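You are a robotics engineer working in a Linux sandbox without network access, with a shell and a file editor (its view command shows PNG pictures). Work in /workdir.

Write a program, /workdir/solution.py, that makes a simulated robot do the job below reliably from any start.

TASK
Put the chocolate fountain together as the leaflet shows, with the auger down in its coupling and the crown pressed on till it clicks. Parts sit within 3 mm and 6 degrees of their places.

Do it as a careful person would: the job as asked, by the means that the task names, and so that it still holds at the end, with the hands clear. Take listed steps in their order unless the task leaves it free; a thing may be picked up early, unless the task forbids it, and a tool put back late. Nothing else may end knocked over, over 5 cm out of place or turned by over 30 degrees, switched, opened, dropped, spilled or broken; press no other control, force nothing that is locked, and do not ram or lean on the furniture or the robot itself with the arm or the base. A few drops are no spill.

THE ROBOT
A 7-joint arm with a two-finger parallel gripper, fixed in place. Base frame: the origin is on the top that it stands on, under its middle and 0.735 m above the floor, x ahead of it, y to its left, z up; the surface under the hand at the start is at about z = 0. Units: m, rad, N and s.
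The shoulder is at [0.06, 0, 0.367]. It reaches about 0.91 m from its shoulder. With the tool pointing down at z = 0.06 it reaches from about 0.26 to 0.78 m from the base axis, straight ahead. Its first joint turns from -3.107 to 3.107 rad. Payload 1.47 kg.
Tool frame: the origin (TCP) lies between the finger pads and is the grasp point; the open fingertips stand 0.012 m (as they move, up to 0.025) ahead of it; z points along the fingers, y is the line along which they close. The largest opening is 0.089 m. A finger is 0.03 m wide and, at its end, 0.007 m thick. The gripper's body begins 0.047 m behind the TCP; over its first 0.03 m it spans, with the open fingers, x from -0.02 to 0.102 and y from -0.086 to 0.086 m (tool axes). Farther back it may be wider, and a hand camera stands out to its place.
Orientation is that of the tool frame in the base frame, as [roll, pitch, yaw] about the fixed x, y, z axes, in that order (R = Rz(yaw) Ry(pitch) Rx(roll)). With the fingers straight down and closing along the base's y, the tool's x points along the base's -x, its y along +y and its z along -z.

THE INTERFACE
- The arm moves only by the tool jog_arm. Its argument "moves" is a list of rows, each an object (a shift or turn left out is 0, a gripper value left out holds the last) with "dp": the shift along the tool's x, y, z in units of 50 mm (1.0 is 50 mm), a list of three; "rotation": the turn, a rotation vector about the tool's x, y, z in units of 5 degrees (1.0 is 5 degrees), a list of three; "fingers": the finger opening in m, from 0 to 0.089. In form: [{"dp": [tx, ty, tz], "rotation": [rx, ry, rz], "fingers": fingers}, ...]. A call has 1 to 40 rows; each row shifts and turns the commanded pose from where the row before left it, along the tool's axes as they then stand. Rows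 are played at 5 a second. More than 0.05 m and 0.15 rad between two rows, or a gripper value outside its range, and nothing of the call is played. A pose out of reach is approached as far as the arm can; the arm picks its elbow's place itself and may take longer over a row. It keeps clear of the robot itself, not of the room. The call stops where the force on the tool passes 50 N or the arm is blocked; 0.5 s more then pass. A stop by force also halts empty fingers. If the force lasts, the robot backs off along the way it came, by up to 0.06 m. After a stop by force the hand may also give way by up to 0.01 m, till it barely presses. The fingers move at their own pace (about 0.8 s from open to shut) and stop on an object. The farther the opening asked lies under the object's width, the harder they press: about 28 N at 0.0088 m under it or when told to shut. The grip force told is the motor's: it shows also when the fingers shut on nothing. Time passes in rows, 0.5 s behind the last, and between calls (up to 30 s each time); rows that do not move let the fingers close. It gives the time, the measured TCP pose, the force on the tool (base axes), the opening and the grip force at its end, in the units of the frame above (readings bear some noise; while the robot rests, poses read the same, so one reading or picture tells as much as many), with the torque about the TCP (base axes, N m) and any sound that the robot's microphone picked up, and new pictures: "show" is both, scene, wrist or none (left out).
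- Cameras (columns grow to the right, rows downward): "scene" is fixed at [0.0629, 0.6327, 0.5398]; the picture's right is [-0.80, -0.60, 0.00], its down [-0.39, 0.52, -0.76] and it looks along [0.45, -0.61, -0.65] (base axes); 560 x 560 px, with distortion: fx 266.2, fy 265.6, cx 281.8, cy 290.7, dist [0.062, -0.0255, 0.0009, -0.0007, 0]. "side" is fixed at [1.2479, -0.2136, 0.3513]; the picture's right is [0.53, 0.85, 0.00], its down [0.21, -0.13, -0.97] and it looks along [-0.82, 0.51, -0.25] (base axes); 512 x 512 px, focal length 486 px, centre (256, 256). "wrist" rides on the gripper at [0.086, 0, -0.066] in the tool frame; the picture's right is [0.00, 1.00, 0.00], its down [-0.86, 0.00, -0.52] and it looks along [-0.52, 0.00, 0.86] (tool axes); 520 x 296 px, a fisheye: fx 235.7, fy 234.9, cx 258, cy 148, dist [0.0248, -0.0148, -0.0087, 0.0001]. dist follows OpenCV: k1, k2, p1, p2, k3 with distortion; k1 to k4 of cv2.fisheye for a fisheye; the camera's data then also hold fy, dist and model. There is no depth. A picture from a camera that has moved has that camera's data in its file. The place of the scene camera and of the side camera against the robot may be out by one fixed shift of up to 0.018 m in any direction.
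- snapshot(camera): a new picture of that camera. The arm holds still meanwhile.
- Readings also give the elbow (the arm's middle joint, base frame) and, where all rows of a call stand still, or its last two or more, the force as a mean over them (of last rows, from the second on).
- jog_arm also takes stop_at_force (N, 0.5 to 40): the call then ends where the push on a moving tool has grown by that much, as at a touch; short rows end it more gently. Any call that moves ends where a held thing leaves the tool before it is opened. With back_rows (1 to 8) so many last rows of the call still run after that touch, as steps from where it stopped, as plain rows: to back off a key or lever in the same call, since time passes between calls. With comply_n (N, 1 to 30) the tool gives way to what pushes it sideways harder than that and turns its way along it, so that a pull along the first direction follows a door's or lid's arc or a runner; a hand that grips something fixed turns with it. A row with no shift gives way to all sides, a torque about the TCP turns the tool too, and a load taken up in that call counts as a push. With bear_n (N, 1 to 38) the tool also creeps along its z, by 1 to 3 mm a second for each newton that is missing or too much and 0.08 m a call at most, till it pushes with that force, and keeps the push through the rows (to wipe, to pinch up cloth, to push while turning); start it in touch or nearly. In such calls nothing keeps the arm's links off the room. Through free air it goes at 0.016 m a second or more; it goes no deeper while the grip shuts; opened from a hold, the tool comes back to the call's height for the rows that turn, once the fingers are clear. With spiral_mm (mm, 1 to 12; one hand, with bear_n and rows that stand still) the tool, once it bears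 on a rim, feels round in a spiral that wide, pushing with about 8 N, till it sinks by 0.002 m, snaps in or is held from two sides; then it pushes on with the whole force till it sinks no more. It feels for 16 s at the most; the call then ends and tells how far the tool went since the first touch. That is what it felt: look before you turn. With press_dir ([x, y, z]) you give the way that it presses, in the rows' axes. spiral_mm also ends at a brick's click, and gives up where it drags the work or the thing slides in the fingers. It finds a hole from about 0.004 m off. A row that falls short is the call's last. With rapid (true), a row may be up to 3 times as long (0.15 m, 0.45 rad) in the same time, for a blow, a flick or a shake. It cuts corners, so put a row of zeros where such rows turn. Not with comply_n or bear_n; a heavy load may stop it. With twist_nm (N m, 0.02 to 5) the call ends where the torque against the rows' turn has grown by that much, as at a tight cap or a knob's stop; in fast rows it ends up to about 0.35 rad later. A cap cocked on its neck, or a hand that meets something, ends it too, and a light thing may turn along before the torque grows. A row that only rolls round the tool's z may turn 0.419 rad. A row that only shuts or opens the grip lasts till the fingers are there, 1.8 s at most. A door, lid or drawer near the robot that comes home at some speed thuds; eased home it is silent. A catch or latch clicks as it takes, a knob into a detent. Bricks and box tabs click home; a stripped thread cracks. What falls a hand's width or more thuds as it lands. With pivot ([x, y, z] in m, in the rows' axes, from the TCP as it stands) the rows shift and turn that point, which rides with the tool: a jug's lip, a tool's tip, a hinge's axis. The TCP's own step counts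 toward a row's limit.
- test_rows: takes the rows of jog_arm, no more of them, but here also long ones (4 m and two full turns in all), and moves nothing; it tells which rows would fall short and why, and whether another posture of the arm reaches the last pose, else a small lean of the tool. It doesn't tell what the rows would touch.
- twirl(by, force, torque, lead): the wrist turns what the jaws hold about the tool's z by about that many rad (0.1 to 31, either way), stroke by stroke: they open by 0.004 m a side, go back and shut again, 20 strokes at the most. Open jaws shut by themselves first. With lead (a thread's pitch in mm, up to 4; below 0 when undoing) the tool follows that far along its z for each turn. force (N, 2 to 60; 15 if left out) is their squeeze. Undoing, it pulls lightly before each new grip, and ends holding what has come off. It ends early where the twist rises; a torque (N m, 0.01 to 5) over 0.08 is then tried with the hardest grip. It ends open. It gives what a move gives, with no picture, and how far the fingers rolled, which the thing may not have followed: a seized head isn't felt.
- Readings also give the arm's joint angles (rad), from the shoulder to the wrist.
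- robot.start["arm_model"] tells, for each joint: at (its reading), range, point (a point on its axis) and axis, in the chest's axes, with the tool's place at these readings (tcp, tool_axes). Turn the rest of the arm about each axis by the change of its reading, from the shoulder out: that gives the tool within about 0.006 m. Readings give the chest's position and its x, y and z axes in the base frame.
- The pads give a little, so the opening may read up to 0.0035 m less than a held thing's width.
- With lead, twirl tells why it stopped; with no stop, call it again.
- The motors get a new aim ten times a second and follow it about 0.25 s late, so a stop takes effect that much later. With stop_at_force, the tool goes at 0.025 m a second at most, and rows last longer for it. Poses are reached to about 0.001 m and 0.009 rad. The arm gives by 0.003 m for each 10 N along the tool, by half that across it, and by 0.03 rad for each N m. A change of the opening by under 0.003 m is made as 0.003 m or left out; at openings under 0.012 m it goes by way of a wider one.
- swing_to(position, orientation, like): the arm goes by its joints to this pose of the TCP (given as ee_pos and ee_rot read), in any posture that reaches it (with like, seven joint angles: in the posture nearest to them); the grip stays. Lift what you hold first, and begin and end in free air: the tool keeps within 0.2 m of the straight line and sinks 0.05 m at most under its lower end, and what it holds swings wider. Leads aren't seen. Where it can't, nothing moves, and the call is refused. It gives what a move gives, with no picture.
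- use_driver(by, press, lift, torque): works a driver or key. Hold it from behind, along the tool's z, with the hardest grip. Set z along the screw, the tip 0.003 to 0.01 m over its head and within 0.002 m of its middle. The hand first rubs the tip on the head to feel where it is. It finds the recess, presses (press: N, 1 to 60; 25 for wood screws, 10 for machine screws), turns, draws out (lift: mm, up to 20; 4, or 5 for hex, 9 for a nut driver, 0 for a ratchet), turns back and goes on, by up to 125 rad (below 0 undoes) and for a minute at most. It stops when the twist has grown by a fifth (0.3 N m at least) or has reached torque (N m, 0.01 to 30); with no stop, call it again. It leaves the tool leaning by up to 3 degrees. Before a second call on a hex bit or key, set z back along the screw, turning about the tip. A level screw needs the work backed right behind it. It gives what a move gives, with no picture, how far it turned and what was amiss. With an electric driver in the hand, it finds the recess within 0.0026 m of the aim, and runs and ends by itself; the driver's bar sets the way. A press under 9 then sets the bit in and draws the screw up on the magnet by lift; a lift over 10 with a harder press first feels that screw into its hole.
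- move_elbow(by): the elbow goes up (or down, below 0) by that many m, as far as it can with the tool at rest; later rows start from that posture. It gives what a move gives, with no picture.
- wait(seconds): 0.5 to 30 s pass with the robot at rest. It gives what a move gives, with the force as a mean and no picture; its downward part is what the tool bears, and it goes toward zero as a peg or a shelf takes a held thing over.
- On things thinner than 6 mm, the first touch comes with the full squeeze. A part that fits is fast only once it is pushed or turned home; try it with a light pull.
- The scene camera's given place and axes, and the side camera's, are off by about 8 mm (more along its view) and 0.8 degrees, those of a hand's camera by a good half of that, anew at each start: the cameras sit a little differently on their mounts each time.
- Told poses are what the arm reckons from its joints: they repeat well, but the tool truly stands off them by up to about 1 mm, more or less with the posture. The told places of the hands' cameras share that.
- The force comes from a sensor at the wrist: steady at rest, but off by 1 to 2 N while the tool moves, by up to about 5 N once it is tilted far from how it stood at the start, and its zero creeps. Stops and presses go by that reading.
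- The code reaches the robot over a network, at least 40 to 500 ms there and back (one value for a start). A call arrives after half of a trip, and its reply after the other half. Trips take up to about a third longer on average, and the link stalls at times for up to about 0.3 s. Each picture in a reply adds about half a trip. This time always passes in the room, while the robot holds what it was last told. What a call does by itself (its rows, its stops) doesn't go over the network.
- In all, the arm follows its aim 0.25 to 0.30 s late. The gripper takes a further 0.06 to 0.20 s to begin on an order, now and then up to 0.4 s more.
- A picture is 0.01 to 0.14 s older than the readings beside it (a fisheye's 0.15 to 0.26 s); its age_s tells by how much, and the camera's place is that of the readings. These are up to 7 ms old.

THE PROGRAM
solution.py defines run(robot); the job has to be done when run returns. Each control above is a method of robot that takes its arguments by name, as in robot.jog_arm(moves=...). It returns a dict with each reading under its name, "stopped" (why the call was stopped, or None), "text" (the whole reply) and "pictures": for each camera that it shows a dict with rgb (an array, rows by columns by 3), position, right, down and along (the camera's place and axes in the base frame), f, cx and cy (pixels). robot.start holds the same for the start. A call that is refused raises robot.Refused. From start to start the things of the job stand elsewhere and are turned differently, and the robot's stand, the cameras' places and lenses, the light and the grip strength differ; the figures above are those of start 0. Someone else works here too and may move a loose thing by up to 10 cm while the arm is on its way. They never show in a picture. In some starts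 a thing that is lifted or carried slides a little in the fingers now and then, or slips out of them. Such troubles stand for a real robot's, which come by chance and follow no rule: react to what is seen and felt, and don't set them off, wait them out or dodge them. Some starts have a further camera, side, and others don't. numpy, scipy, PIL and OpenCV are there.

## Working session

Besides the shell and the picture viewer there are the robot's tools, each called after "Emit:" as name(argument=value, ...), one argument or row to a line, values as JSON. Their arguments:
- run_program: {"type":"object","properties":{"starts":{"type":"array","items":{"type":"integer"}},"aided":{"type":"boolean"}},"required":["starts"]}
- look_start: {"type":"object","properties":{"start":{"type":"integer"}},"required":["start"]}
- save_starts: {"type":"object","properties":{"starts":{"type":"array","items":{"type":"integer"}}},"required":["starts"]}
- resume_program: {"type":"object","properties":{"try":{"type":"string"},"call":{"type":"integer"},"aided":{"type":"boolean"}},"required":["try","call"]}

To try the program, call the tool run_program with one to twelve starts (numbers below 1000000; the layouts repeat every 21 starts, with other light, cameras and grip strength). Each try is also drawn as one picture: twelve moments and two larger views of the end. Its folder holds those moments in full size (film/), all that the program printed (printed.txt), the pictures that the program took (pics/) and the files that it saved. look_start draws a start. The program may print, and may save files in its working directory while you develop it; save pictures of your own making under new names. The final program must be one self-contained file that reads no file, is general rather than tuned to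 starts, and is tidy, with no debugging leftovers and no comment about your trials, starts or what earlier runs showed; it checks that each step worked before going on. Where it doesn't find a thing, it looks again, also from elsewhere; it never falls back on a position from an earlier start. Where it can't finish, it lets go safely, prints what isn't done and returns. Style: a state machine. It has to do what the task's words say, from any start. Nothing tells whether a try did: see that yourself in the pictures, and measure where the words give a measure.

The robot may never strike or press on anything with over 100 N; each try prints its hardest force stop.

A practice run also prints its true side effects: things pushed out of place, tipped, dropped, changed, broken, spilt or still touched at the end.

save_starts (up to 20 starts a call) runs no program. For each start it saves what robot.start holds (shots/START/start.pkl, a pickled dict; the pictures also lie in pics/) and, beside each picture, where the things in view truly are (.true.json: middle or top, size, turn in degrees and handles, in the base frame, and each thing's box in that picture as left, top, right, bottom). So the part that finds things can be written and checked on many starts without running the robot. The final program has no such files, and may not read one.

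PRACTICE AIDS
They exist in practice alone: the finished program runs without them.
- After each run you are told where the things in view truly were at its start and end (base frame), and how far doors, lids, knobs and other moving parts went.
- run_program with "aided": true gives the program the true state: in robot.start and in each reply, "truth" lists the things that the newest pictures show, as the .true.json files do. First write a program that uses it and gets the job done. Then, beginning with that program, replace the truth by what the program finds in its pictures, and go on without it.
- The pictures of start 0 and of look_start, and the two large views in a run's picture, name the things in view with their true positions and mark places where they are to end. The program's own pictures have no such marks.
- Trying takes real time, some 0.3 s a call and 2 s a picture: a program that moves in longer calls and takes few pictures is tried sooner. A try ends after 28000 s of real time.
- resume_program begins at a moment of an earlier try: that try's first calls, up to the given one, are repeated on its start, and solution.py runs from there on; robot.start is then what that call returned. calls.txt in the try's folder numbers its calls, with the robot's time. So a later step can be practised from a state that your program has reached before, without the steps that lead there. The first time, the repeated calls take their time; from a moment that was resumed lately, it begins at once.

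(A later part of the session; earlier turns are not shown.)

```bash
cd /workdir && cat src/20_arm.py
```

```text
# ---------------------------------------------------------------- the arm and the room

OPEN = 0.089
FELL_SHORT = "it fell short"
PAD_HALF_WIDTH = 0.015
CAMERA_IN_TOOL = np.array([0.086, 0.0, -0.066])
# Balls (x, y, z, radius in tool axes) that cover the gripper's body, its rear box and the camera.
HAND_BALLS = np.array(
    [(0, y, z, r) for y in (-0.027, 0, 0.027) for z, r in ((-0.069, 0.027), (-0.1, 0.031), (-0.135, 0.036))]
    + [(-0.045, y, z, 0.015) for y in (-0.009, 0.009) for z in (-0.089, -0.11)]
    + [(0.09, 0, -0.081, 0.022), (0.06, 0, -0.1, 0.009), (0, 0, -0.175, 0.04)])
NO_LOAD = np.zeros((0, 4))
PLATE = np.array([[-0.15, -0.128, 0.065], [0.137, 0.222, 0.103]])
ROBOT_POSTS = [(0.06, 0.0, 0.066, 0.0, 0.43), (-0.11, 0.18, 0.04, 0.0, 1.2)]


def fingertip(gap):
    """How far the fingertips stand ahead of the TCP; they swing forward as they close."""
    return 0.012 + np.sqrt(0.055 ** 2 - (0.0355 - (OPEN - gap) / 2) ** 2) - 0.042


def finger_balls(gap):
    """Balls over both fingers, from their tips to their linkage."""
    finger = [(x, r, back, r) for x in (-0.011, 0, 0.011) for back, r in ((0.003, 0.004), (0.014, 0.004), (0.03, 0.005))]
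    finger += [(0, 0.005, 0.047, 0.012), (0, 0.024, 0.064, 0.014)]
    return np.array([(x, side * (gap / 2 + out), fingertip(gap) - back, r)
                     for side in (-1, 1) for x, out, back, r in finger])


class Chain:
    """Kinematics of the arm for many postures at once."""

    def __init__(self, start):
        model, chest = start["arm_model"], np.array(start["chest position"])
        self.zero = np.array(model["at"])
        self.low, self.high = np.array(model["range"]).T
        self.low[5] = 0.05  # The wrist always bends the same way, so that no move has to flip it.
        self.points = np.array(model["point"]) + chest
        self.axes = np.array(model["axis"]) / np.linalg.norm(model["axis"], axis=1)[:, None]
        self.tcp = np.array(model["tcp"]) + chest
        self.tool = Rotation.from_matrix(np.array(model["tool_axes"]).T).as_matrix()
        self.shoulder = self.points[0]

    def forward(self, joints):
        """TCP, tool axes, joint points and joint axes of each posture."""
        joints = np.atleast_2d(joints)
        rot, shift = np.tile(np.eye(3), (len(joints), 1, 1)), np.zeros((len(joints), 3))
        points, axes = [], []
        for point, axis, angle in zip(self.points, self.axes, (joints - self.zero).T):
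            points.append(rot @ point + shift)
            axes.append(rot @ axis)
            rot = rot @ turn(np.outer(angle, axis))
            shift = points[-1] - rot @ point
        return rot @ self.tcp + shift, rot @ self.tool, np.stack(points, 1), np.stack(axes, 1)

    def solve(self, places, axes, seeds, rounds=30):
        """Postures near the seeds, with the third joint kept, and whether each reaches its pose."""
        joints = np.array(seeds, float)
        for _ in range(rounds):
            tcp, tool, points, joint_axes = self.forward(joints)
            error = np.hstack([places - tcp, 0.3 * turn_vector(axes @ tool.transpose(0, 2, 1))])
            columns = np.concatenate([np.cross(joint_axes, tcp[:, None] - points), 0.3 * joint_axes], 2)
            columns[:, 2] = 0
            normal = columns.transpose(0, 2, 1) @ columns + 5e-5 * np.eye(6)
            step = (columns @ np.linalg.solve(normal, error[..., None]))[..., 0]
            step /= np.maximum(1, np.abs(step).max(1, keepdims=True) / 0.5)
            joints = np.clip(joints + step, self.low + 0.05, self.high - 0.05)
        return joints, np.linalg.norm(error, axis=1) < 5e-4

    def seeds(self, place):
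        """Postures to start from: with the elbow up, and with the elbow out to either side."""
        way = bearing(place - self.shoulder)
        wrists = (0, 0.9, 0), (1.2, 0.9, 1), (-1.2, 0.9, -1), (0, 1.2, 2.4), (0, 1.2, -2.4)
        return ([(way, 0.4, 0, 1.8, *wrist) for wrist in wrists]
                + [(way - 0.9 * side, 0.9, side, 2.1, -side, 1.3, roll) for side in (-1, 1) for roll in (-2.3, 0, 2.3)])

    def strain(self, joints):
        """A cost that grows near the joints' limits and with a stretched elbow."""
        room = np.minimum(joints - self.low, self.high - joints).min(-1)
        return 4 * np.maximum(0, 0.4 - room) + 3 * np.maximum(0, 0.95 - joints[..., 3])

    @staticmethod
    def link_balls(tool, points, axes):
        """Balls over the wrist (the first three), the forearm and the elbow."""
        wrist, knee = points[:, 4], points[:, 6] - 0.097 * tool[:, :, 2]
        centres = [(knee + points[:, 6]) / 2, knee, wrist]
        centres += [wrist - back * axes[:, 4] for back in (0.06, 0.12, 0.18, 0.24, 0.3)] + [points[:, 3]]
        return np.stack(centres, 1), np.array([0.042, 0.048, 0.065, 0.06, 0.052, 0.052, 0.055, 0.06, 0.075])


def post_gaps(centres, posts):
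    """Distances from points to the nearest of some upright cylinders (x, y, radius, foot, top)."""
    if not posts:
        return np.full(centres.shape[:-1], 1.0)
    x, y, radius, foot, top = np.array(posts).T
    side = np.hypot(centres[..., :1] - x, centres[..., 1:2] - y) - radius
    above = np.maximum(centres[..., 2:] - top, foot - centres[..., 2:])
    outside = np.hypot(np.maximum(side, 0), np.maximum(above, 0))
    return (outside + np.minimum(np.maximum(side, above), 0)).min(-1)


def plate_gap(centres):
    """Distances from points to the plate that the robot stands on, which overhangs the table."""
    beyond = np.maximum(PLATE[0] - centres, centres - PLATE[1])
    return np.linalg.norm(np.maximum(beyond, 0), axis=-1) + np.minimum(beyond.max(-1), 0)


@dataclass
class Room:
    """What the arm has to keep clear of."""
    posts: list
    work: list
    leaflet: tuple = None

    def gaps(self, centres, with_work=True):
        gaps = post_gaps(centres, self.posts + (self.work if with_work else []))
        gaps = np.minimum(gaps, plate_gap(centres))
        if self.leaflet is not None:
            foot, back = self.leaflet
            depth, z = (centres - foot) @ back, centres[..., 2]
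            board = np.maximum(0.45 * z - 0.89 * depth, z - 0.275)
            gaps = np.minimum(gaps, np.minimum(board, 0.24 - depth))
        return gaps


@dataclass
class Plan:
    """A route of tool poses and the posture in which it begins."""
    cost: float
    route: list
    joints: np.ndarray


class Arm:
    """Moves the robot and plans clear ways for it."""

    def __init__(self, robot):
        self.robot, self.chain = robot, Chain(robot.start)
        self.load, self.sounds = NO_LOAD, []
        self.read(robot.start)
        self.aim = self.place, self.axes

    def read(self, reply):
        self.reply = reply
        self.place = np.array(reply["ee_pos"])
        self.axes = Rotation.from_euler("xyz", reply["ee_rot"]).as_matrix()
        self.joints = np.array(reply["joint angles"])
        self.gap = reply["finger_gap"]
        self.sounds += [reply["heard"]] if "heard" in reply else []

    # ---- planning

    def clearance(self, joints, room, gap=None, load=None, at_work=False):
        """The least free room of each posture. At work, the hand may touch what it works on."""
        tcp, tool, points, axes = self.chain.forward(joints)
        links, link_radii = self.chain.link_balls(tool, points, axes)
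        balls = np.vstack([HAND_BALLS, finger_balls(gap or self.gap), self.load if load is None else load])
        hand = tcp[:, None] + balls[:, :3] @ tool.transpose(0, 2, 1)
        lifted = len(HAND_BALLS) if at_work else len(balls)
        gaps = [room.gaps(links) - link_radii, links[..., 2] - link_radii,
                post_gaps(links[:, :3], ROBOT_POSTS) - link_radii[:3],
                post_gaps(links, ROBOT_POSTS[1:]) - link_radii,
                room.gaps(hand, not at_work) - balls[:, 3], post_gaps(hand, ROBOT_POSTS) - balls[:, 3],
                (hand[..., 2] - balls[:, 3] - TRAY_RIM)[:, :lifted]]
        return np.hstack(gaps).min(1)

    def plans(self, routes, room, costs=0.0, **hand):
        """The ways to follow one of the routes (lists of tool poses), best first.

        The hand's balls are a little generous: at work they may overlap a thing, as a last resort.
        """
        seeds = np.array([self.chain.seeds(route[0][0]) for route in routes])
        which = np.repeat(np.arange(len(routes)), seeds.shape[1])
        joints = seeds.reshape(-1, 7)
        cost = np.broadcast_to(costs, len(routes))[which].astype(float)
        free, strain, first = np.ones(len(which)), np.zeros(len(which)), None
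        for stage in range(len(routes[0])):
            places = np.array([routes[k][stage][0] for k in which])
            axes = np.array([routes[k][stage][1] for k in which])
            before = joints
            joints, good = self.chain.solve(places, axes, joints, 15 if stage else 35)
            free = np.minimum(free, self.clearance(joints, room, **hand))
            strain = np.maximum(strain, self.chain.strain(joints))
            if stage:
                good &= (free > -0.004) & (np.abs(joints - before).max(1) < 0.9)
            else:
                good &= free > 0.003
                first, cost = joints, cost + 40 * np.maximum(0, 0.015 - free)
            which, joints, cost, free, strain, first = (v[good] for v in (which, joints, cost, free, strain, first))
            if not len(which):
                return []
        cost += strain + 60 * np.maximum(0, 0.025 - free) + 600 * np.maximum(0, 0.004 - free)
        cost += 0.5 * np.abs(first[:, 2]) + 0.06 * np.abs(first - self.joints).sum(1)
        plans = {}
        for k in np.argsort(cost):
            plans.setdefault((which[k], *np.round(first[k], 1)), Plan(cost[k], routes[which[k]], first[k]))
        return list(plans.values())

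    def ladder(self, joints, room):
        """Postures that take the tool up step by step, aside where things or the arm's reach are in the way."""
        shifts = np.array([rise * UP + side * level(angle) for rise, side in ((0.05, 0.025), (0.05, 0.05), (0.03, 0.06))
                           for angle in around(10)] + [0.05 * UP])
        rungs = [joints]
        for _ in range(7):
            tcp, tool, _, _ = self.chain.forward(rungs[-1])
            seeds = np.tile(rungs[-1], (len(shifts), 1))
            found, good = self.chain.solve(tcp + shifts, np.repeat(tool, len(shifts), 0), seeds, 15)
            if not good.any():
                break
            free = np.minimum(self.clearance(found, room), self.clearance((found + seeds) / 2, room))
            cost = 100 * np.maximum(0, 0.03 - free) + self.chain.strain(found) + 0.5 * np.abs(found - seeds).max(1)
            cost += 3 * np.hypot(shifts[:, 0], shifts[:, 1]) - 15 * shifts[:, 2]
            rungs.append(found[good][cost[good].argmin()])
        return rungs

    def way_to(self, goal, room):
        """Postures that lead to the goal, as low and as few as the things in the way allow."""
        ends = np.array([self.joints, goal])
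        end_places, end_free = self.chain.forward(ends)[0], self.clearance(ends, room)

        def spare(start, end):
            joints = np.linspace(start, end, 3 + int(np.abs(end - start).max() / 0.05))
            from_ends = np.linalg.norm(self.chain.forward(joints)[0][:, None] - end_places, axis=2)
            return (self.clearance(joints, room) - np.minimum(0.025, (end_free - 0.002 + 0.2 * from_ends).min(1))).min()

        if spare(*ends) >= 0:
            return [goal]
        ups, downs = self.ladder(self.joints, room), self.ladder(goal, room)
        best = -1.0, None
        for i, j in sorted(np.ndindex(len(ups), len(downs)), key=sum):
            best = max(best, (spare(ups[i], downs[j]), ups[:i + 1] + downs[j::-1]), key=lambda entry: entry[0])
            if best[0] >= 0:
                break
        rungs, way, at = best[1], [], 0
        while at < len(rungs) - 1:
            ahead = next((k for k in range(len(rungs) - 1, at + 1, -1) if spare(rungs[at], rungs[k]) >= 0), at + 1)
            if spare(rungs[at], rungs[ahead]) < -0.012:
                raise NoWay("there is no clear way for the arm")
            at = ahead
            way.append(rungs[at])
        return way

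    # ---- moving

    def begin(self, plans, room):
        """Goes to the beginning of the first plan that the robot can carry out, and returns that plan."""
        for plan in plans[:8]:
            try:
                self.travel(plan.joints, room)
            except NoWay:
                continue
            if len(plan.route) == 1 or self.can_follow(plan.route[1:]):
                return plan
        raise NoWay("the arm has no posture for it")

    def travel(self, goal, room):
        """Swings to a posture, in legs short enough to stay on the checked way."""
        for corner in self.way_to(goal, room):
            start = self.joints
            tcp = self.chain.forward(np.linspace(start, corner, 9))[0]
            bow = np.linalg.norm(tcp - np.linspace(tcp[0], tcp[-1], 9), axis=1).max()
            sag = min(tcp[0, 2], tcp[-1, 2]) - tcp[:, 2].min()
            legs = 1 + int(np.sqrt(max(bow / 0.08, sag / 0.025)))
            for joints in np.linspace(start, corner, legs + 1)[1:]:
                self.swing(joints)

    def swing(self, joints):
        tcp, tool, _, _ = self.chain.forward(joints)
        try:
            reply = self.robot.swing_to(position=tcp[0].tolist(), like=joints.tolist(),
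                                        orientation=Rotation.from_matrix(tool[0]).as_euler("xyz").tolist())
        except self.robot.Refused as refusal:
            raise NoWay(f"the arm refused a swing: {refusal}") from None
        self.read(reply)
        self.aim = tcp[0], tool[0]
        if reply["stopped"]:
            self.aim = self.place, self.axes
            raise Trouble(f"a swing was stopped: {reply['stopped']}")

    @staticmethod
    def row(start, end):
        return {"dp": (start[1].T @ (end[0] - start[0]) / 0.05).tolist(),
                "rotation": (np.degrees(turn_vector(start[1].T @ end[1])) / 5).tolist()}

    def rows_to(self, place, axes, step):
        shift, spin = place - self.aim[0], turn_vector(self.aim[1].T @ axes)
        count = 1 + int(max(np.linalg.norm(shift) / step, np.linalg.norm(spin) / 0.1))
        poses = [(self.aim[0] + shift * s, self.aim[1] @ turn(spin * s)) for s in np.linspace(0, 1, count + 1)]
        return [self.row(a, b) for a, b in zip(poses, poses[1:])]

    def can_follow(self, poses):
        """Asks the robot whether it could jog through these poses from here."""
        poses = [self.aim] + list(poses)
        reply = self.robot.test_rows(moves=[self.row(a, b) for a, b in zip(poses, poses[1:])])
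        return "would fall short" not in reply

    def jog(self, rows, **options):
        self.read(self.robot.jog_arm(moves=rows, show="none", **options))
        return self.reply["stopped"]

    def move(self, place, axes=None, step=0.03, **options):
        """A straight move; returns why it was stopped, or None."""
        axes = self.aim[1] if axes is None else axes
        rows = self.rows_to(place, axes, max(step, np.linalg.norm(place - self.aim[0]) / 38))
        stopped = self.jog(rows, **options)
        if not stopped and np.linalg.norm(self.place - place) > 0.003:
            stopped = FELL_SHORT
        self.aim = (self.place, self.axes) if stopped else (np.array(place), axes)
        return stopped

    def go(self, place, axes=None, **options):
        """A straight move through free air. After a press, the first try may only take up the arm's give."""
        axes = self.aim[1] if axes is None else axes
        stopped = self.move(place, axes, **options)
        if stopped == FELL_SHORT:
            stopped = self.move(place, axes, **options)
        if stopped:
            raise Trouble(f"a move was stopped: {stopped}")

    def shift(self, by, **options):
        return self.move(self.aim[0] + by, **options)

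    def fingers(self, gap):
        self.jog([{"fingers": float(np.clip(gap, 0, OPEN))}] * 2)

    def rest(self, seconds=0.5):
        self.read(self.robot.wait(seconds=seconds))

    def bring(self, point, target, axes=None, within=0.0004, tries=3):
        """Brings a point that rides with the tool to a target, against the play of the joints."""
        axes = self.aim[1] if axes is None else axes
        self.go(target - axes @ point, axes, step=0.015)
        for _ in range(tries):
            error = target - self.place - self.axes @ point
            if np.hypot(error[0], error[1]) < within and abs(error[2]) < 0.001:
                break
            self.go(self.aim[0] + 0.7 * error)

    def bear(self, force, aside=0 * UP, **options):
        """Presses straight down with a force, while the tool shifts aside."""
        place, axes = self.aim
        rows = [self.row(self.aim, (place + aside / 3, axes))] * 3 + [{}] * 3
        stopped = self.jog(rows, bear_n=force, press_dir=(axes.T @ -UP).tolist(), **options)
        self.aim = self.place, self.axes
        return stopped
```

```bash
cd /workdir && sed -n 1,360p src/30_job.py
```

```text
# ---------------------------------------------------------------- the job

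LOOKING_DOWN = np.radians(31)
SURVEY_SPOTS = [(0.38, -0.07), (0.35, -0.33), (0.45, 0.22), (0.55, -0.15)]
IN_FINGERS = (0.0004, 0.0004, 0.004, 0.03, 0.03)
ON_AXIS = (0.0007, 0.0007, 0.008, 0.02, 0.02)
TWISTS = np.radians([0, 7, -7, 16, -16, 28, -28, 42])
HEADINGS = 36
LYING = np.radians(50)
LIFT = 0.031
MOST_VISITS = 9


@dataclass
class Hold:
    """How a part sits in the fingers: its foot and its axes (z up, x along its square) in tool axes.

    lying: whether it was taken as it lay, so that it has to be stood up and taken anew.
    """
    part: Part
    foot: np.ndarray
    frame: np.ndarray
    lying: bool = False

    @classmethod
    def planned(cls, part, lean):
        """The hold in which the lowest corner of the leaning pads is at the part's grip depth."""
        frame, slope = tool_axes(0, lean).T, np.tan(abs(lean)) + 1e-6
        inward = np.clip(0.002 * (1 / slope - slope), -0.004, PAD_HALF_WIDTH)
        side = 1 if lean >= 0 else -1
        grip = np.array([-side * PAD_HALF_WIDTH, 0, fingertip(part.width)]) + side * inward * frame[:, 0]
        return cls(part, grip - (part.shape.height - part.depth) * frame[:, 2], frame)

    @classmethod
    def across_flank(cls, part, flank, lean, roll):
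        """A hold on a flank of a part that lies, with the pads just clear of what it lies on."""
        radius, low, high = flank
        frame = turn(roll * UP) @ tool_axes(0, lean).T
        back = (max(radius - 0.003, 0.0065) - PAD_HALF_WIDTH * np.cos(lean)) / np.sin(lean)
        foot = (fingertip(2 * radius) - back) * UP - max((low + high) / 2, low + 0.021) * frame[:, 2]
        return cls(replace(part, width=2 * radius, opening=2 * radius + 0.016), foot, frame, True)

    def tool_pose(self, foot, frame):
        axes = frame @ self.frame.T
        return foot - axes @ self.foot, axes

    def body(self, place, axes):
        return Body(self.part.shape, place + axes @ self.foot, axes @ self.frame[:, 2], askew=self.lying)

    def balls(self):
        shape, size = self.part.shape, min(0.012, self.part.shape.radius)
        heights = np.linspace(size, shape.height - size, 2 + int(shape.height / 0.03))
        centres = np.array([(shape.radius - size) * level(a) + z * UP for z in heights for a in around(16)])
        return np.column_stack([self.foot + centres @ self.frame.T, np.full(len(centres), size + 0.001)])


class Job:
    """The state machine. Each state is a method that returns the next state.

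    survey -> see_fountain -> grasp -> carry -> seat -> inspect -> grasp ... -> press_crown -> finish.
    A state that fails raises Trouble; `recover` then leads through put_back, review or search to a new grasp.
    """

    def __init__(self, robot):
        self.robot, self.arm = robot, Arm(robot)
        self.mount, self.tint, self.overviews = 0 * MOUNT_DOUBTS, np.ones(3), []
        self.axis, self.leaflet = None, None
        self.shaft_turn, self.shaft_seen_at = 0.0, None
        self.loose, self.homes = {}, {}
        self.fitted, self.clicked = 0, False
        self.hold, self.way_out = None, None
        self.setbacks = 0

    def run(self):
        state, visits = self.survey, Counter()
        while state:
            visits[state, self.fitted] += 1
            if visits[state, self.fitted] > MOST_VISITS:
                state = self.finish
            try:
                state = state()
            except (Trouble, self.robot.Refused) as trouble:
                print(f"{state.__name__}, {self.part.name}: {trouble}")
                state = None if state == self.finish else self.recover(state)

    # ---- what is known

    @property
    def part(self):
        return LEAFLET_ORDER[min(self.fitted, len(LEAFLET_ORDER) - 1)]

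    @property
    def fountain(self):
        return Body(FOUNTAINS[self.fitted], self.axis)

    @property
    def held(self):
        return self.hold.body(self.arm.place, self.arm.axes)

    def others(self):
        return [body for name, body in self.loose.items() if name != self.part.name]

    def layers(self):
        return [Body(part.shape, self.axis + part.seat * UP) for part in LEAFLET_ORDER[:self.fitted]]

    def room(self, work=None, hold=None):
        """The things on the table; `work` is the part or the fountain that the hand may come close to.

        To reach a part that has fallen among the others, the hand may come closer to them.
        """
        fountain = [(*self.axis[:2], 0.085, 0.0, 0.06), (*self.axis[:2], 0.063, 0.0, 0.076), (*self.axis[:2], 0.008, 0.0, 0.1)]
        fountain += [post for body in self.layers() for post in body.posts()]
        body = None if hold or self.hold else self.loose.get(self.part.name)
        own, trim = body.posts() if body else [], 0.008 if body and body.askew else 0.0
        rest = [(x, y, radius - trim, foot, top - trim) for other in self.others() for x, y, radius, foot, top in other.posts()]
        if work == "fountain" or body and self.on_fountain(body):
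            over = [post for post in fountain if body and body.askew and post[4] > body.top[2] + 0.02]
            return Room(rest + over, fountain + own, self.leaflet)
        return Room(rest + fountain, own, self.leaflet)

    def on_fountain(self, body):
        return flat_distance(body.centre, self.axis) < 0.1 and body.lowest > 0.06

    def gripping(self, hold=None):
        return abs(self.arm.gap - (self.hold or hold).part.width) < 0.006

    def check_grip(self, hold=None):
        if not self.gripping(hold):
            raise Trouble("it is not in the fingers")

    # ---- looking

    def picture(self):
        self.arm.rest()
        picture = self.robot.snapshot(camera="wrist")["pictures"]["wrist"]
        return View(picture, self.arm, self.mount, self.tint)

    def look(self, target, distance, room, facing=None, unlike=(), slant=0.0):
        """A picture from over a target, if possible facing one way, and turned against some other pictures."""
        routes, costs = [], []
        for lean in np.radians([0, 15, 30]):
            for heading in around(16) + (facing or 0.0):
                axes = tool_axes(heading, LOOKING_DOWN + lean)
                eye = target + distance * (UP - np.tan(lean + 0.12) * level(heading))
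                routes.append([(eye - axes @ CAMERA_IN_TOOL, axes)])
                alike = sum(max(0, 1 + np.cos(heading - bearing(view.axes[:, 0]))) for view in unlike)
                askew = 0 if facing is None else abs(wrap(heading - facing, np.pi))
                costs.append(3 * abs(lean - slant) + 0.3 * alike + 2 * askew)
        if self.arm.gap < OPEN - 0.004:
            self.arm.fingers(OPEN)
        self.arm.begin(self.arm.plans(routes, room, costs), room)
        return self.picture()

    def look_twice(self, target, distance):
        first = self.look(target + 0.03 * UP, distance, self.room())
        return [first, self.look(target + 0.03 * UP, distance + 0.06, self.room(), unlike=[first] * 2)]

    def look_from_two_sides(self, target, distance):
        first = self.look(target, distance, self.room(), slant=np.radians(15))
        return [first, self.look(target, distance, self.room(), unlike=[first] * 6, slant=np.radians(15))]

    def make_out(self, views, middle, reach, heights):
        """The part as it lies or leans in these pictures, if a closer look bears that out; else None."""
        part, taken = self.part, self.layers() + self.others()
        body = find_askew(views, part.shape, middle, reach, heights, taken)
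        if body.match < GOOD_MATCH:
            return None
        self.loose[part.name] = body
        views = self.look_from_two_sides(body.centre, 0.19)
        del self.loose[part.name]
        heights = max(heights[0], body.lowest - 0.02) + np.array([0, 0.04])
        body = find_askew(views, part.shape, body.centre, 0.03, heights, taken)
        return body if body.match > SURE_MATCH else None

    def learn_mount(self, views, bodies):
        """Works out how the camera sits from the places at which these pictures show the same things."""
        for reach in (0.016, 0.005):
            found = [(view, name, spot(view, body.shape, body.foot, reach, most=1))
                     for view in views for name, body in bodies.items() if steep(view, body.top)]
            sightings = [entry for entry in found if entry[2].match > CLEAR_MATCH]
            if len(sightings) < 8:
                raise Trouble("too few things show clearly")
            self.mount, places = calibrate(sightings, self.mount)
            for view in views:
                view.remount(self.mount)
            for name, place in places.items():
                bodies[name].foot = at_height(place, bodies[name].foot[2])

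    def name_parts(self, views, reach):
        """Finds the loose parts that are still missing, the big ones first."""
        for part in sorted(LEAFLET_ORDER, key=lambda part: -part.shape.radius):
            if part.name not in self.loose:
                body = find(views, part.shape, self.axis + TRAY_FLOOR * UP, reach, [self.fountain, *self.loose.values()])
                self.loose.update({part.name: body} if body else {})

    # ---- states: finding things

    def find_base(self, room):
        """Finds the base from high up and makes sure of it from right above. Returns the two pictures."""
        for x, y in SURVEY_SPOTS:
            first = self.look(np.array([x, y, 0.0]), 0.62, room, facing=0.0)
            self.tint = self.tint * first.balance()
            base = spot(first, BASE, np.array([x, y, 0.0]), 0.5)
            if base.match > GOOD_MATCH:
                leaflet = find_leaflet(first, base.foot)
                second = self.look(base.foot, 0.5, room, facing=leaflet and bearing(leaflet[1]))
                base = spot(second, BASE, base.foot, 0.03)
                if base.match > GOOD_MATCH:
                    self.axis = at_height(base.foot, 0)
                    return [first, second]
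        raise Trouble("the base is not to be seen")

    def survey(self):
        """Finds the base, the leaflet and the parts from above."""
        high, low = (Room([(0.45, 0.0, 1.2, -1.0, top)], []) for top in (0.29, 0.18))
        self.arm.shift(max(0.0, 0.4 - self.arm.place[2]) * UP)
        views = self.find_base(high)
        leaflet = find_leaflet(views[1], self.axis)
        if leaflet is None or abs(views[1].axes[:, 1] @ leaflet[1]) > 0.6:
            views.append(self.look(self.axis, 0.5, high, facing=leaflet and bearing(leaflet[1]), unlike=views[1:]))
            leaflet = find_leaflet(views[2], self.axis) or leaflet
        if leaflet is None:
            raise Trouble("the leaflet is not to be seen")
        self.leaflet = low.leaflet = leaflet
        along = np.cross(leaflet[1], UP)
        for way in (-0.26, 0.26):
            views.append(self.look(self.axis + way * along - 0.02 * leaflet[1], 0.37, low, unlike=views[1:]))
        base, self.loose = self.fountain, {}
        rough = {part.name: best_of(spot(view, part.shape, self.axis + TRAY_FLOOR * UP, 0.45) for view in views[-2:])
                 for part in (BASIN, LARGE, MEDIUM, SIEVE, SMALL, CROWN, COUPLING)}
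        self.learn_mount(views, {"base": base, **rough})
        self.axis = base.foot
        self.name_parts(views[1:], 0.5)
        for way in (-0.16, 0.16, 0.32, -0.32):
            if len(self.loose) < len(LEAFLET_ORDER):
                views.append(self.look(self.axis + way * along, 0.44, low, unlike=views[2:]))
                self.learn_mount(views, {"base": base, **self.loose})
                self.name_parts(views[1:], 0.55)
        missing = [part.name for part in LEAFLET_ORDER if part.name not in self.loose]
        if missing:
            raise Trouble(f"not to be seen: {', '.join(missing)}")
        self.overviews, self.homes = views, {name: (body.foot, 0.0) for name, body in self.loose.items()}
        return self.see_fountain

    def see_fountain(self):
        """Measures where the fountain stands and how its shaft is turned; the first time, also the camera's mount."""
        shape, views = FOUNTAINS[self.fitted], []
        for _ in range(7):
            views.append(self.look(self.fountain.top, 0.135, self.room(), unlike=views[-1:] * 2))
            body = spot(views[-1], shape, self.axis, 0.015)
            if body.match < GOOD_MATCH or flat_distance(body.foot, self.axis) > 0.012:
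                self.find_fountain()
                views = []
            elif len(views) == 3 or self.fitted > 2:
                break
        else:
            raise Trouble("the fountain does not show clearly")
        if self.overviews:
            self.learn_mount(self.overviews + views, {"base": self.fountain, **self.loose})
            self.overviews = []
        self.axis = at_height(np.median([spot(view, shape, self.axis, 0.015).foot for view in views], 0), 0)
        self.see_shaft(views)
        return self.next_step()

    def see_shaft(self, views):
        """Measures how the square shaft, or the square hole of the coupling on it, is turned."""
        turns = [square_turn(view, self.fountain.top, 0.0055 if self.fitted < 2 else 0.007) for view in views]
        self.shaft_turn = min(turns, key=lambda angle: np.abs(wrap(np.array(turns) - angle, np.pi / 2)).sum())
        self.shaft_seen_at = self.axis

    def find_fountain(self):
        """Looks for the fountain from farther off, after it has been moved."""
        self.arm.shift(0.1 * UP)
        for distance in (0.36, 0.48):
            body = find(self.look_twice(self.axis, distance), FOUNTAINS[self.fitted], self.axis, distance / 2)
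            if body:
                self.axis = at_height(body.foot, 0)
                return
        raise Trouble("the fountain is not to be seen")

    def search(self):
        """Looks for the part, standing or askew, around its last known place, then along both trays."""
        part, along = self.part, np.cross(self.leaflet[1], UP)
        last = self.loose.pop(part.name).foot if part.name in self.loose else self.axis
        for middle in (at_height(last, 0), *(self.axis + way * along for way in (0, -0.28, 0.28))):
            views = self.look_twice(middle, 0.3)
            body = find(views, part.shape, middle + TRAY_FLOOR * UP, 0.3, [self.fountain, *self.others()])
            body = self.as_it_stands(views, body) if body else self.make_out(views, middle, 0.22, (0, 0.018))
            if body:
                self.loose[part.name] = body
                return self.grasp
        raise Trouble("it is not to be seen")

    @staticmethod
    def as_it_stands(views, body):
        """A part that seems to stand on a tray may stand on the table beside it, or askew on its rim."""
        askew = settle(views, body)
        if askew.tilt > np.radians(6) and not body.shape.flanks:
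            return askew
        on_tray = max(painted(view, body, (("teal", 1, body.shape.radius + 0.006, 0),)) for view in views) > 0.5
        return Body(body.shape, at_height(body.foot, TRAY_FLOOR * on_tray))

    # ---- states: fitting a part

    def next_step(self):
        if self.fitted < len(LEAFLET_ORDER):
            return self.grasp if self.part.name in self.loose else self.search
        return self.finish if self.clicked else self.press_crown

    def seat_plans(self, hold):
        """Ways to look at the fountain past or through the held part, and to lower that onto its seat."""
        part, below = hold.part, self.fountain
        hover = self.axis + (part.entry + 0.028) * UP
        lead = below.placed(below.shape.points[below.shape.points[:, 2] >= min(below.shape.points[:, 2].max(), part.entry)])
        routes, offset = [], None
        for angle in self.shaft_turn + around(4) if part.square else around(24):
            frame = turn(angle * UP)
            place, axes = hold.tool_pose(hover, frame)
            ahead = np.cross(UP, axes[:, 1])
            if offset is None:
                offsets = np.arange(-0.06, 0.031, 0.003)
                hidden = [Body(part.shape, hover + shift * ahead).hides(place + axes @ CAMERA_IN_TOOL + shift * ahead, lead)
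                          for shift in offsets]
                offset = offsets[np.argmin(np.convolve(np.mean(hidden, 1), [1, 1, 1], "same")[1:-1]
                                           + 4 * np.abs(offsets[1:-1])) + 1]
            stops = [self.axis + z * UP for z in np.linspace(hover[2], part.seat, 3)]
            routes.append([hold.tool_pose(foot, frame) for foot in [hover + offset * ahead, *stops]])
        return self.arm.plans(routes, self.room("fountain"), gap=part.width, load=hold.balls(), at_work=True)

    def stand_plans(self, hold):
        """Ways to stand the held part on its tray: the auger in its socket, the others also where the basin stood."""
        part, (home, square) = self.part, self.homes[self.part.name]
        places = [home] + [self.homes[BASIN.name][0]] * (hold.lying and part is not AUGER)
        places = [place + self.way_clear_of_plate(place) if self.under_plate(place) else place for place in places]
        routes = [[hold.tool_pose(place + z * UP, turn(angle * UP)) for z in (0.039, 0)]
                  for place in places for angle in (square + around(4) if part is AUGER else around(24))]
        return self.arm.plans(routes, self.room(hold=hold), gap=hold.part.width, load=hold.balls(), at_work=True)

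    def holds(self, body):
        """The holds in which the part may be taken, best first."""
        part = self.part
        if not part.shape.flanks or body.tilt < LYING:
            return [Hold.planned(part, lean) for lean in np.radians(part.leans)]
        flanks = [flank for flank in part.shape.flanks[::-1] if flank[2] > max(part.shape.height / 2, flank[1] + 0.025)]
        return [Hold.across_flank(part, flank, lean, roll)
                for lean in np.radians([62, 75, 90]) for flank in flanks for roll in (0, np.pi)]

    def grasp_plans(self, body):
        """Ways to take the part, each with its hold, that leave a way to put it on the fountain or to stand it up."""
        options = []
        for rank, hold in enumerate(self.holds(body)):
            if options and options[0][0].cost < 0.3 * rank:
                break
            onward = self.stand_plans(hold) if hold.lying else self.seat_plans(hold)
            angles = bearing(body.up) + around(1 if hold.lying else HEADINGS)
            poses = [hold.tool_pose(body.foot, body.frame @ turn(angle * UP)) for angle in angles]
            for along_fingers in (False, True)[body.askew:] if onward else ():
                routes = [[(place + (hold.part.depth + 0.04) * (-axes[:, 2] if along_fingers else body.up), axes),
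```

```bash
cd /workdir && sed -n 361,700p src/30_job.py
```

```text
                           (place, axes), (place + LIFT * UP, axes)] for place, axes in poses]
                cost = 0.3 * (rank + along_fingers) + onward[0].cost + self.attempt_bias(len(routes))
                cost += [4 * self.hidden_share(body, route[:2]) + body.askew * self.slant(route[1][1]) for route in routes]
                plans = self.arm.plans(routes, self.room(), cost, gap=hold.part.opening, at_work=True)
                options = sorted(options + [(plan, hold) for plan in plans[:4]], key=lambda option: option[0].cost)
        return options

    def hidden_share(self, body, poses):
        """How much of a body's top the other parts would hide from the camera in the worse of some tool poses."""
        points = body.top + np.array([0.012 * level(angle) for angle in around(6)])
        tall = [other for other in self.others() if other.top[2] > body.top[2] + 0.02]
        return max([other.hides(place + axes @ CAMERA_IN_TOOL, points).mean() for place, axes in poses for other in tall],
                   default=0.0)

    @staticmethod
    def slant(axes):
        """A cost on tool axes that do not come from above, with the fingers at one height."""
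        return 5 * abs(axes[2, 1]) + 2 * (1 + axes[2, 2])

    def attempt_bias(self, count):
        """A small cost on each heading that changes with every setback, so that a new try differs."""
        return 0.25 * min(self.setbacks, 1) * np.cos(around(count) + 2.4 * self.setbacks)

    def grasp(self):
        """Takes the part, looking at it from before the fingers, between them and after they close."""
        part, arm, known = self.part, self.arm, self.loose[self.part.name]
        options = self.grasp_plans(known)
        arm.fingers(max([hold.part.opening for _, hold in options[:1]], default=part.opening))
        plan = arm.begin([plan for plan, _ in options], self.room())
        hold, axes = next(hold for option, hold in options if option is plan), plan.route[0][1]
        if abs(arm.gap - hold.part.opening) > 0.003:
            arm.fingers(hold.part.opening)

        view = self.picture()
        middle = at_height(known.foot, known.top[2] - part.shape.height)
        body = refit(view, known) if known.askew else spot(view, part.shape, middle, 0.03, self.others(), 5, part is AUGER)
        if body.match < 0.8 * GOOD_MATCH:
            raise Trouble("it is not where it was")
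        self.loose[part.name] = body
        if np.linalg.norm(body.top - known.top) > 0.007 or angle_between(body.up, known.up) > np.radians(5):
            return self.grasp
        axes = tipping(known.up, body.up) @ axes
        square = square_turn(view, at_height(body.foot, TRAY_RIM), 0.15, "teal") if part is AUGER else 0.0
        self.way_out = plan.route[0][0] - plan.route[1][0]
        grip = hold.foot + part.shape.height * hold.frame[:, 2]
        arm.go(body.top - axes @ grip + self.way_out, axes)
        arm.go(body.top - axes @ grip + 0.003 * UP, step=0.01, stop_at_force=7)

        view = self.picture()
        body = fit(view, body, window=5)
        if body.match < 0.7 * GOOD_MATCH or np.linalg.norm(body.top - self.loose[part.name].top) > 0.003 * (1 + body.askew):
            raise Trouble("it has moved")
        square = square_turn(view, body.top, 0.007) if part is COUPLING else square
        arm.bring(grip, body.top, within=0.001, tries=1)
        arm.fingers(hold.part.width - 0.012)

        view = self.picture()
        self.check_grip(hold)
        across = arm.axes[:, 1]
        up = tipping(body.up, body.up - body.askew * across * (across @ body.up)) @ body.up
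        top = body.top - across * (across @ (body.top - arm.place))
        centred = Body(part.shape, top - part.shape.height * up, up, askew=body.askew)
        gripped = fit(view, centred, play_of(body) / 5)
        gripped = gripped if gripped.match > GOOD_MATCH else centred
        self.take_hold(hold, gripped, gripped.frame @ turn(square * UP))
        if not body.askew and not self.on_fountain(body):
            self.homes[part.name] = gripped.foot, square
        return self.lift

    def take_hold(self, hold, body, frame):
        arm = self.arm
        self.hold = replace(hold, foot=arm.axes.T @ (body.foot - arm.place), frame=arm.axes.T @ frame)
        arm.load = self.hold.balls()

    def under_plate(self, foot):
        """Whether the part, lifted straight up from there, would catch under the robot's plate."""
        shape = self.part.shape
        return shape.height < PLATE[0, 2] and plate_gap(at_height(foot, PLATE[:, 2].mean())) < shape.radius + 0.008

    def way_clear_of_plate(self, foot):
        """The shortest level shift that takes a low part out from under the robot's plate."""
        radius, room = self.part.shape.radius, self.room()
        shifts = np.array([length * level(angle) for length in np.arange(0, 0.08, 0.005) for angle in around(16)])
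        gaps = [room.gaps(at_height(foot, z) + shifts, with_work=False) - radius for z in (0.02, PLATE[:, 2].mean())]
        return shifts[np.argmax(np.minimum(np.min(gaps, 0), 0.012) - 0.1 * np.linalg.norm(shifts, axis=1))]

    def lift(self):
        """Lifts the part clear and checks how it sits in the fingers."""
        arm, held = self.arm, self.held
        if self.on_fountain(held):
            arm.go(arm.aim[0] + max(LIFT, self.part.entry + 0.02 - held.lowest) * UP, stop_at_force=15)
        else:
            top = arm.aim[0][2] + LIFT
            if self.under_plate(held.foot):
                arm.go(arm.aim[0] + 0.013 * UP)
                arm.go(arm.aim[0] + self.way_clear_of_plate(held.foot), step=0.015)
            arm.go(arm.aim[0] + (top - arm.aim[0][2]) * (held.up if self.part is AUGER and not self.hold.lying else UP), step=0.012)
        self.way_out = None
        if self.hold.lying:
            return self.put_back
        if self.check_hold(self.picture()) and self.setbacks < 3:
            raise Trouble("it slid in the fingers")
        return self.carry

    def check_hold(self, view):
        """Measures the part in the fingers again; tells whether it has slid."""
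        self.check_grip()
        before = self.held
        fits = [fit(view, before, IN_FINGERS, window=4, start=-drop * UP) for drop in (0, 0.004, 0.008)]
        body = max(fits, key=lambda body: body.match + MATCH_NOISE * (abs(body.top[2] - before.top[2]) < 0.0028))
        if body.match < 0.7 * GOOD_MATCH or angle_between(body.up, before.up) > np.radians(4):
            raise Trouble("it has turned in the fingers")
        slid = body.top[2] < before.top[2] - 0.0028 or flat_distance(body.top, before.top) > 0.0015
        body = Body(before.shape, before.foot + slid * (body.top - before.top), before.up)
        if self.part is AUGER and not self.hold.lying and flat_distance(body.foot, self.axis) > 0.1:
            body = leaning(view, body)
        self.take_hold(self.hold, body, tipping(before.up, body.up) @ self.arm.axes @ self.hold.frame)
        return slid

    def carry(self):
        """Takes the part over the fountain and looks at both."""
        plan = self.arm.begin(self.seat_plans(self.hold), self.room("fountain"))
        view = self.picture()
        self.check_hold(view)
        seen = self.fountain_past_part(view)
        if seen.match < GOOD_MATCH or self.part.square and flat_distance(seen.foot, self.shaft_seen_at) > 0.02:
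            raise Trouble("the fountain is not where it was")
        moved, self.axis = flat_distance(seen.foot, self.axis), at_height(seen.foot, 0)
        if moved > 0.005:
            return self.carry
        self.arm.go(*plan.route[1])
        return self.seat

    def fountain_past_part(self, view):
        """The fountain as it shows past the held part. The basin leaves just the shaft to be seen, through its hole."""
        if self.part is BASIN:
            return Body(BASE, self.axis, match=painted(view, self.fountain, SHAFT_PAINT))
        seen = refit(view, self.fountain, [self.held])
        if seen.match > CLEAR_MATCH:
            return seen
        elsewhere = spot(view, self.fountain.shape, self.axis, 0.12, [self.held], most=8)
        return elsewhere if elsewhere.match > seen.match + MATCH_NOISE else seen

    def lower(self, seat, entry, twists):
        """Lowers the held part onto a seat. Where it sticks, it feels for the hole and is turned a little."""
        arm, foot, start = self.arm, self.hold.foot, self.arm.aim[1]
        for twist in twists:
            arm.bring(foot, at_height(seat, entry + 0.005), turn(twist * UP) @ start)
            for _ in range(3):
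                arm.shift((seat[2] - 0.003 - self.held.foot[2]) * UP, step=0.003, stop_at_force=4)
                self.check_grip()
                left = self.held.foot[2] - seat[2]
                if left < 0.005:
                    if left > 0.0015:
                        arm.bear(7)
                    return
                arm.bear(8, spiral_mm=3)
                self.check_grip()
                if self.held.foot[2] - seat[2] > left - 0.002 or flat_distance(self.held.foot, seat) > (0.006 if self.part.square else 0.012):
                    break
            arm.go(arm.aim[0] + (entry + 0.005 - self.held.foot[2]) * UP, stop_at_force=15)
        raise Trouble("it does not go down to its seat")

    def let_go(self):
        arm, part = self.arm, self.part
        self.loose[part.name] = Body(part.shape, self.held.foot)
        arm.fingers(self.hold.part.width + 0.015)
        backward = self.hold.lying or part in (SIEVE, LARGE, MEDIUM, SMALL)
        self.hold, arm.load = None, NO_LOAD
        self.way_out = -0.06 * arm.axes[:, 2] if backward else (part.depth + 0.03) * UP
        self.withdraw()

    def withdraw(self):
        way_out, self.way_out = self.way_out, None
        if way_out is not None:
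            self.arm.shift(way_out, step=0.02)

    def seat(self):
        part = self.part
        self.arm.sounds.clear()
        self.lower(self.axis + part.seat * UP, part.entry, TWISTS if part.square else [0.0, 0.0])
        self.let_go()
        return self.inspect

    def in_place(self, body):
        return abs(body.foot[2] - self.part.seat) < 0.0055 and angle_between(body.up, UP) < np.radians(5)

    def on_axis(self, view, heights):
        """The part as it shows best on the fountain's axis, tried at several heights."""
        fits = [fit(view, Body(self.part.shape, self.axis + z * UP), ON_AXIS, [self.fountain], window=4) for z in heights]
        body = max(fits, key=lambda body: body.match + MATCH_NOISE * self.in_place(body))
        body.match *= painted(view, body)
        return body

    def count_in(self, views):
        """Takes the part as fitted."""
        self.loose.pop(self.part.name, None)
        self.fitted, self.setbacks = self.fitted + 1, 0
        if self.part is AUGER:
            self.see_shaft(views)
        return self.next_step()

    def inspect(self):
        """Checks in a picture that the part sits where the leaflet shows it."""
        view = self.picture()
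        whole = refit(view, Body(FOUNTAINS[self.fitted + 1], self.axis))
        if whole.match > GOOD_MATCH:
            self.axis = at_height(whole.foot, 0)
            body = self.on_axis(view, [self.part.seat, self.part.seat + 0.012])
            if body.match > GOOD_MATCH and self.in_place(body):
                return self.count_in([view])
        return self.review

    def press_crown(self):
        """Presses in the crown's cup with the fingers nearly shut, harder and harder, till it clicks."""
        arm, gap = self.arm, 0.012
        arm.fingers(gap)
        tips, crown = fingertip(gap) * UP, Body(CROWN.shape, self.axis + CROWN.seat * UP)
        routes = [[(crown.top + (fingertip(gap) + z) * UP, tool_axes(heading, 0)) for z in (0.035, -0.016)]
                  for heading in around(12)]
        room = self.room("fountain")
        arm.begin(arm.plans(routes, room, self.attempt_bias(len(routes)), at_work=True), room)
        seen = refit(self.picture(), crown)
        if seen.match < GOOD_MATCH or flat_distance(seen.foot, self.axis) > 0.005:
            raise Trouble("the crown is not where it was")
        self.way_out = 0.05 * UP
        arm.bring(tips, seen.top - 0.002 * UP, within=0.0006)
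        if not arm.shift(-0.018 * UP, step=0.002, stop_at_force=3):
            raise Trouble("the fingers missed the crown")
        touch = arm.place
        for force in (10, 18, 26, 32, 38):
            if "snap" in arm.sounds or flat_distance(arm.place, touch) > 0.006:
                break
            arm.bear(force, at_height(touch - arm.place, 0))
        else:
            if "snap" not in arm.sounds:
                arm.shift(-0.002 * UP, step=0.0005)
        self.clicked = "snap" in arm.sounds
        if not self.clicked:
            raise Trouble("the crown did not click")
        self.withdraw()
        return self.see_fountain

    # ---- states: after a setback

    def recover(self, state):
        """Chooses how to go on after a state has failed."""
        self.setbacks += 1
        if self.clicked:
            return self.finish
        if self.fitted == len(LEAFLET_ORDER):
            self.fitted -= 1
            self.loose[CROWN.name] = Body(CROWN.shape, self.axis + CROWN.seat * UP)
        if self.hold and not self.gripping():
            self.loose[self.part.name] = Body(self.part.shape, at_height(self.held.foot, TRAY_FLOOR))
            self.hold, self.arm.load, self.way_out = None, NO_LOAD, self.way_out if state == self.lift else 0.03 * UP
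        if self.hold:
            return self.put_back
        if self.shaft_seen_at is None:
            return self.survey
        return self.back_off

    def back_off(self):
        """Opens the fingers, draws them away and looks at things anew."""
        self.arm.fingers(max(self.arm.gap, self.part.opening))
        self.withdraw()
        last = self.loose.get(self.part.name)
        return self.review if last is None or flat_distance(last.foot, self.axis) < 0.13 else self.search

    def put_back(self):
        """Stands the held part on its tray, to take it anew."""
        part, arm, home = self.part, self.arm, self.homes[self.part.name][0]
        away = flat_distance(self.held.foot, home) > 0.08 or self.held.tilt > np.radians(4)
        if flat_distance(self.held.foot, self.axis) < 0.03:
            arm.go(arm.aim[0] + max(0.0, part.entry + 0.02 - self.held.foot[2]) * UP, stop_at_force=15)
        if away:
            home = self.hold.body(*arm.begin(self.stand_plans(self.hold), self.room()).route[-1]).foot
        elif self.under_plate(home):
            home = home + self.way_clear_of_plate(home)
        self.check_grip()
        if part is AUGER:
            before = self.hold.frame[:, 2]
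            self.check_hold(self.picture())
            if angle_between(before, self.hold.frame[:, 2]) > 0.01:
                return self.carry
            self.lower(home, SOCKET_TOP, TWISTS)
        else:
            arm.go(arm.aim[0] + at_height(home - self.held.foot, 0))
            arm.shift((home[2] - 0.004 - self.held.foot[2]) * UP, step=0.004, stop_at_force=4)
        self.let_go()
        self.loose[part.name].foot[2] = home[2]
        return self.see_fountain if away else self.grasp

    def review(self):
        """Looks from two sides whether the part is on the fountain: in its place, stuck above it or askew."""
        part = self.part
        views = self.look_from_two_sides(self.axis + (part.entry + part.shape.height) * UP, 0.14)
        whole = best_of(spot(view, shape, self.axis, 0.1) for view in views for shape in FOUNTAINS[self.fitted:][:2])
        if whole.match > GOOD_MATCH:
            self.axis = at_height(whole.foot, 0)
            first, second = (self.on_axis(view, np.arange(part.seat, part.entry + 0.012, 0.006)) for view in views)
            if first.match + second.match > 2 * CLEAR_MATCH and abs(first.foot[2] - second.foot[2]) < 0.006:
                self.loose[part.name] = best_of([first, second])
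                return self.count_in(views) if self.in_place(self.loose[part.name]) else self.grasp
        last = self.loose.get(part.name)
        body = self.make_out(views, self.axis, 0.09, (0.07, part.entry + 0.02))
        self.loose.update({part.name: body or last} if body or last else {})
        if body:
            return self.grasp
        return self.search if whole.match > GOOD_MATCH else self.see_fountain

    def finish(self):
        """Lets go, takes the hand clear and tells how things stand."""
        undone = [part.name for part in LEAFLET_ORDER[self.fitted:]]
        if undone or not self.clicked:
            print("Not done:", ", ".join([f"the {name} is not fitted" for name in undone] or ["the crown has not clicked"]))
        else:
            print("The fountain is together and its crown has clicked.")
        if self.hold and self.gripping():
            self.arm.shift(-self.held.foot[2] * UP, step=0.005, stop_at_force=4)
            self.let_go()
        self.withdraw()
        self.arm.shift(0.04 * UP)


def run(robot):
    Job(robot).run()
```

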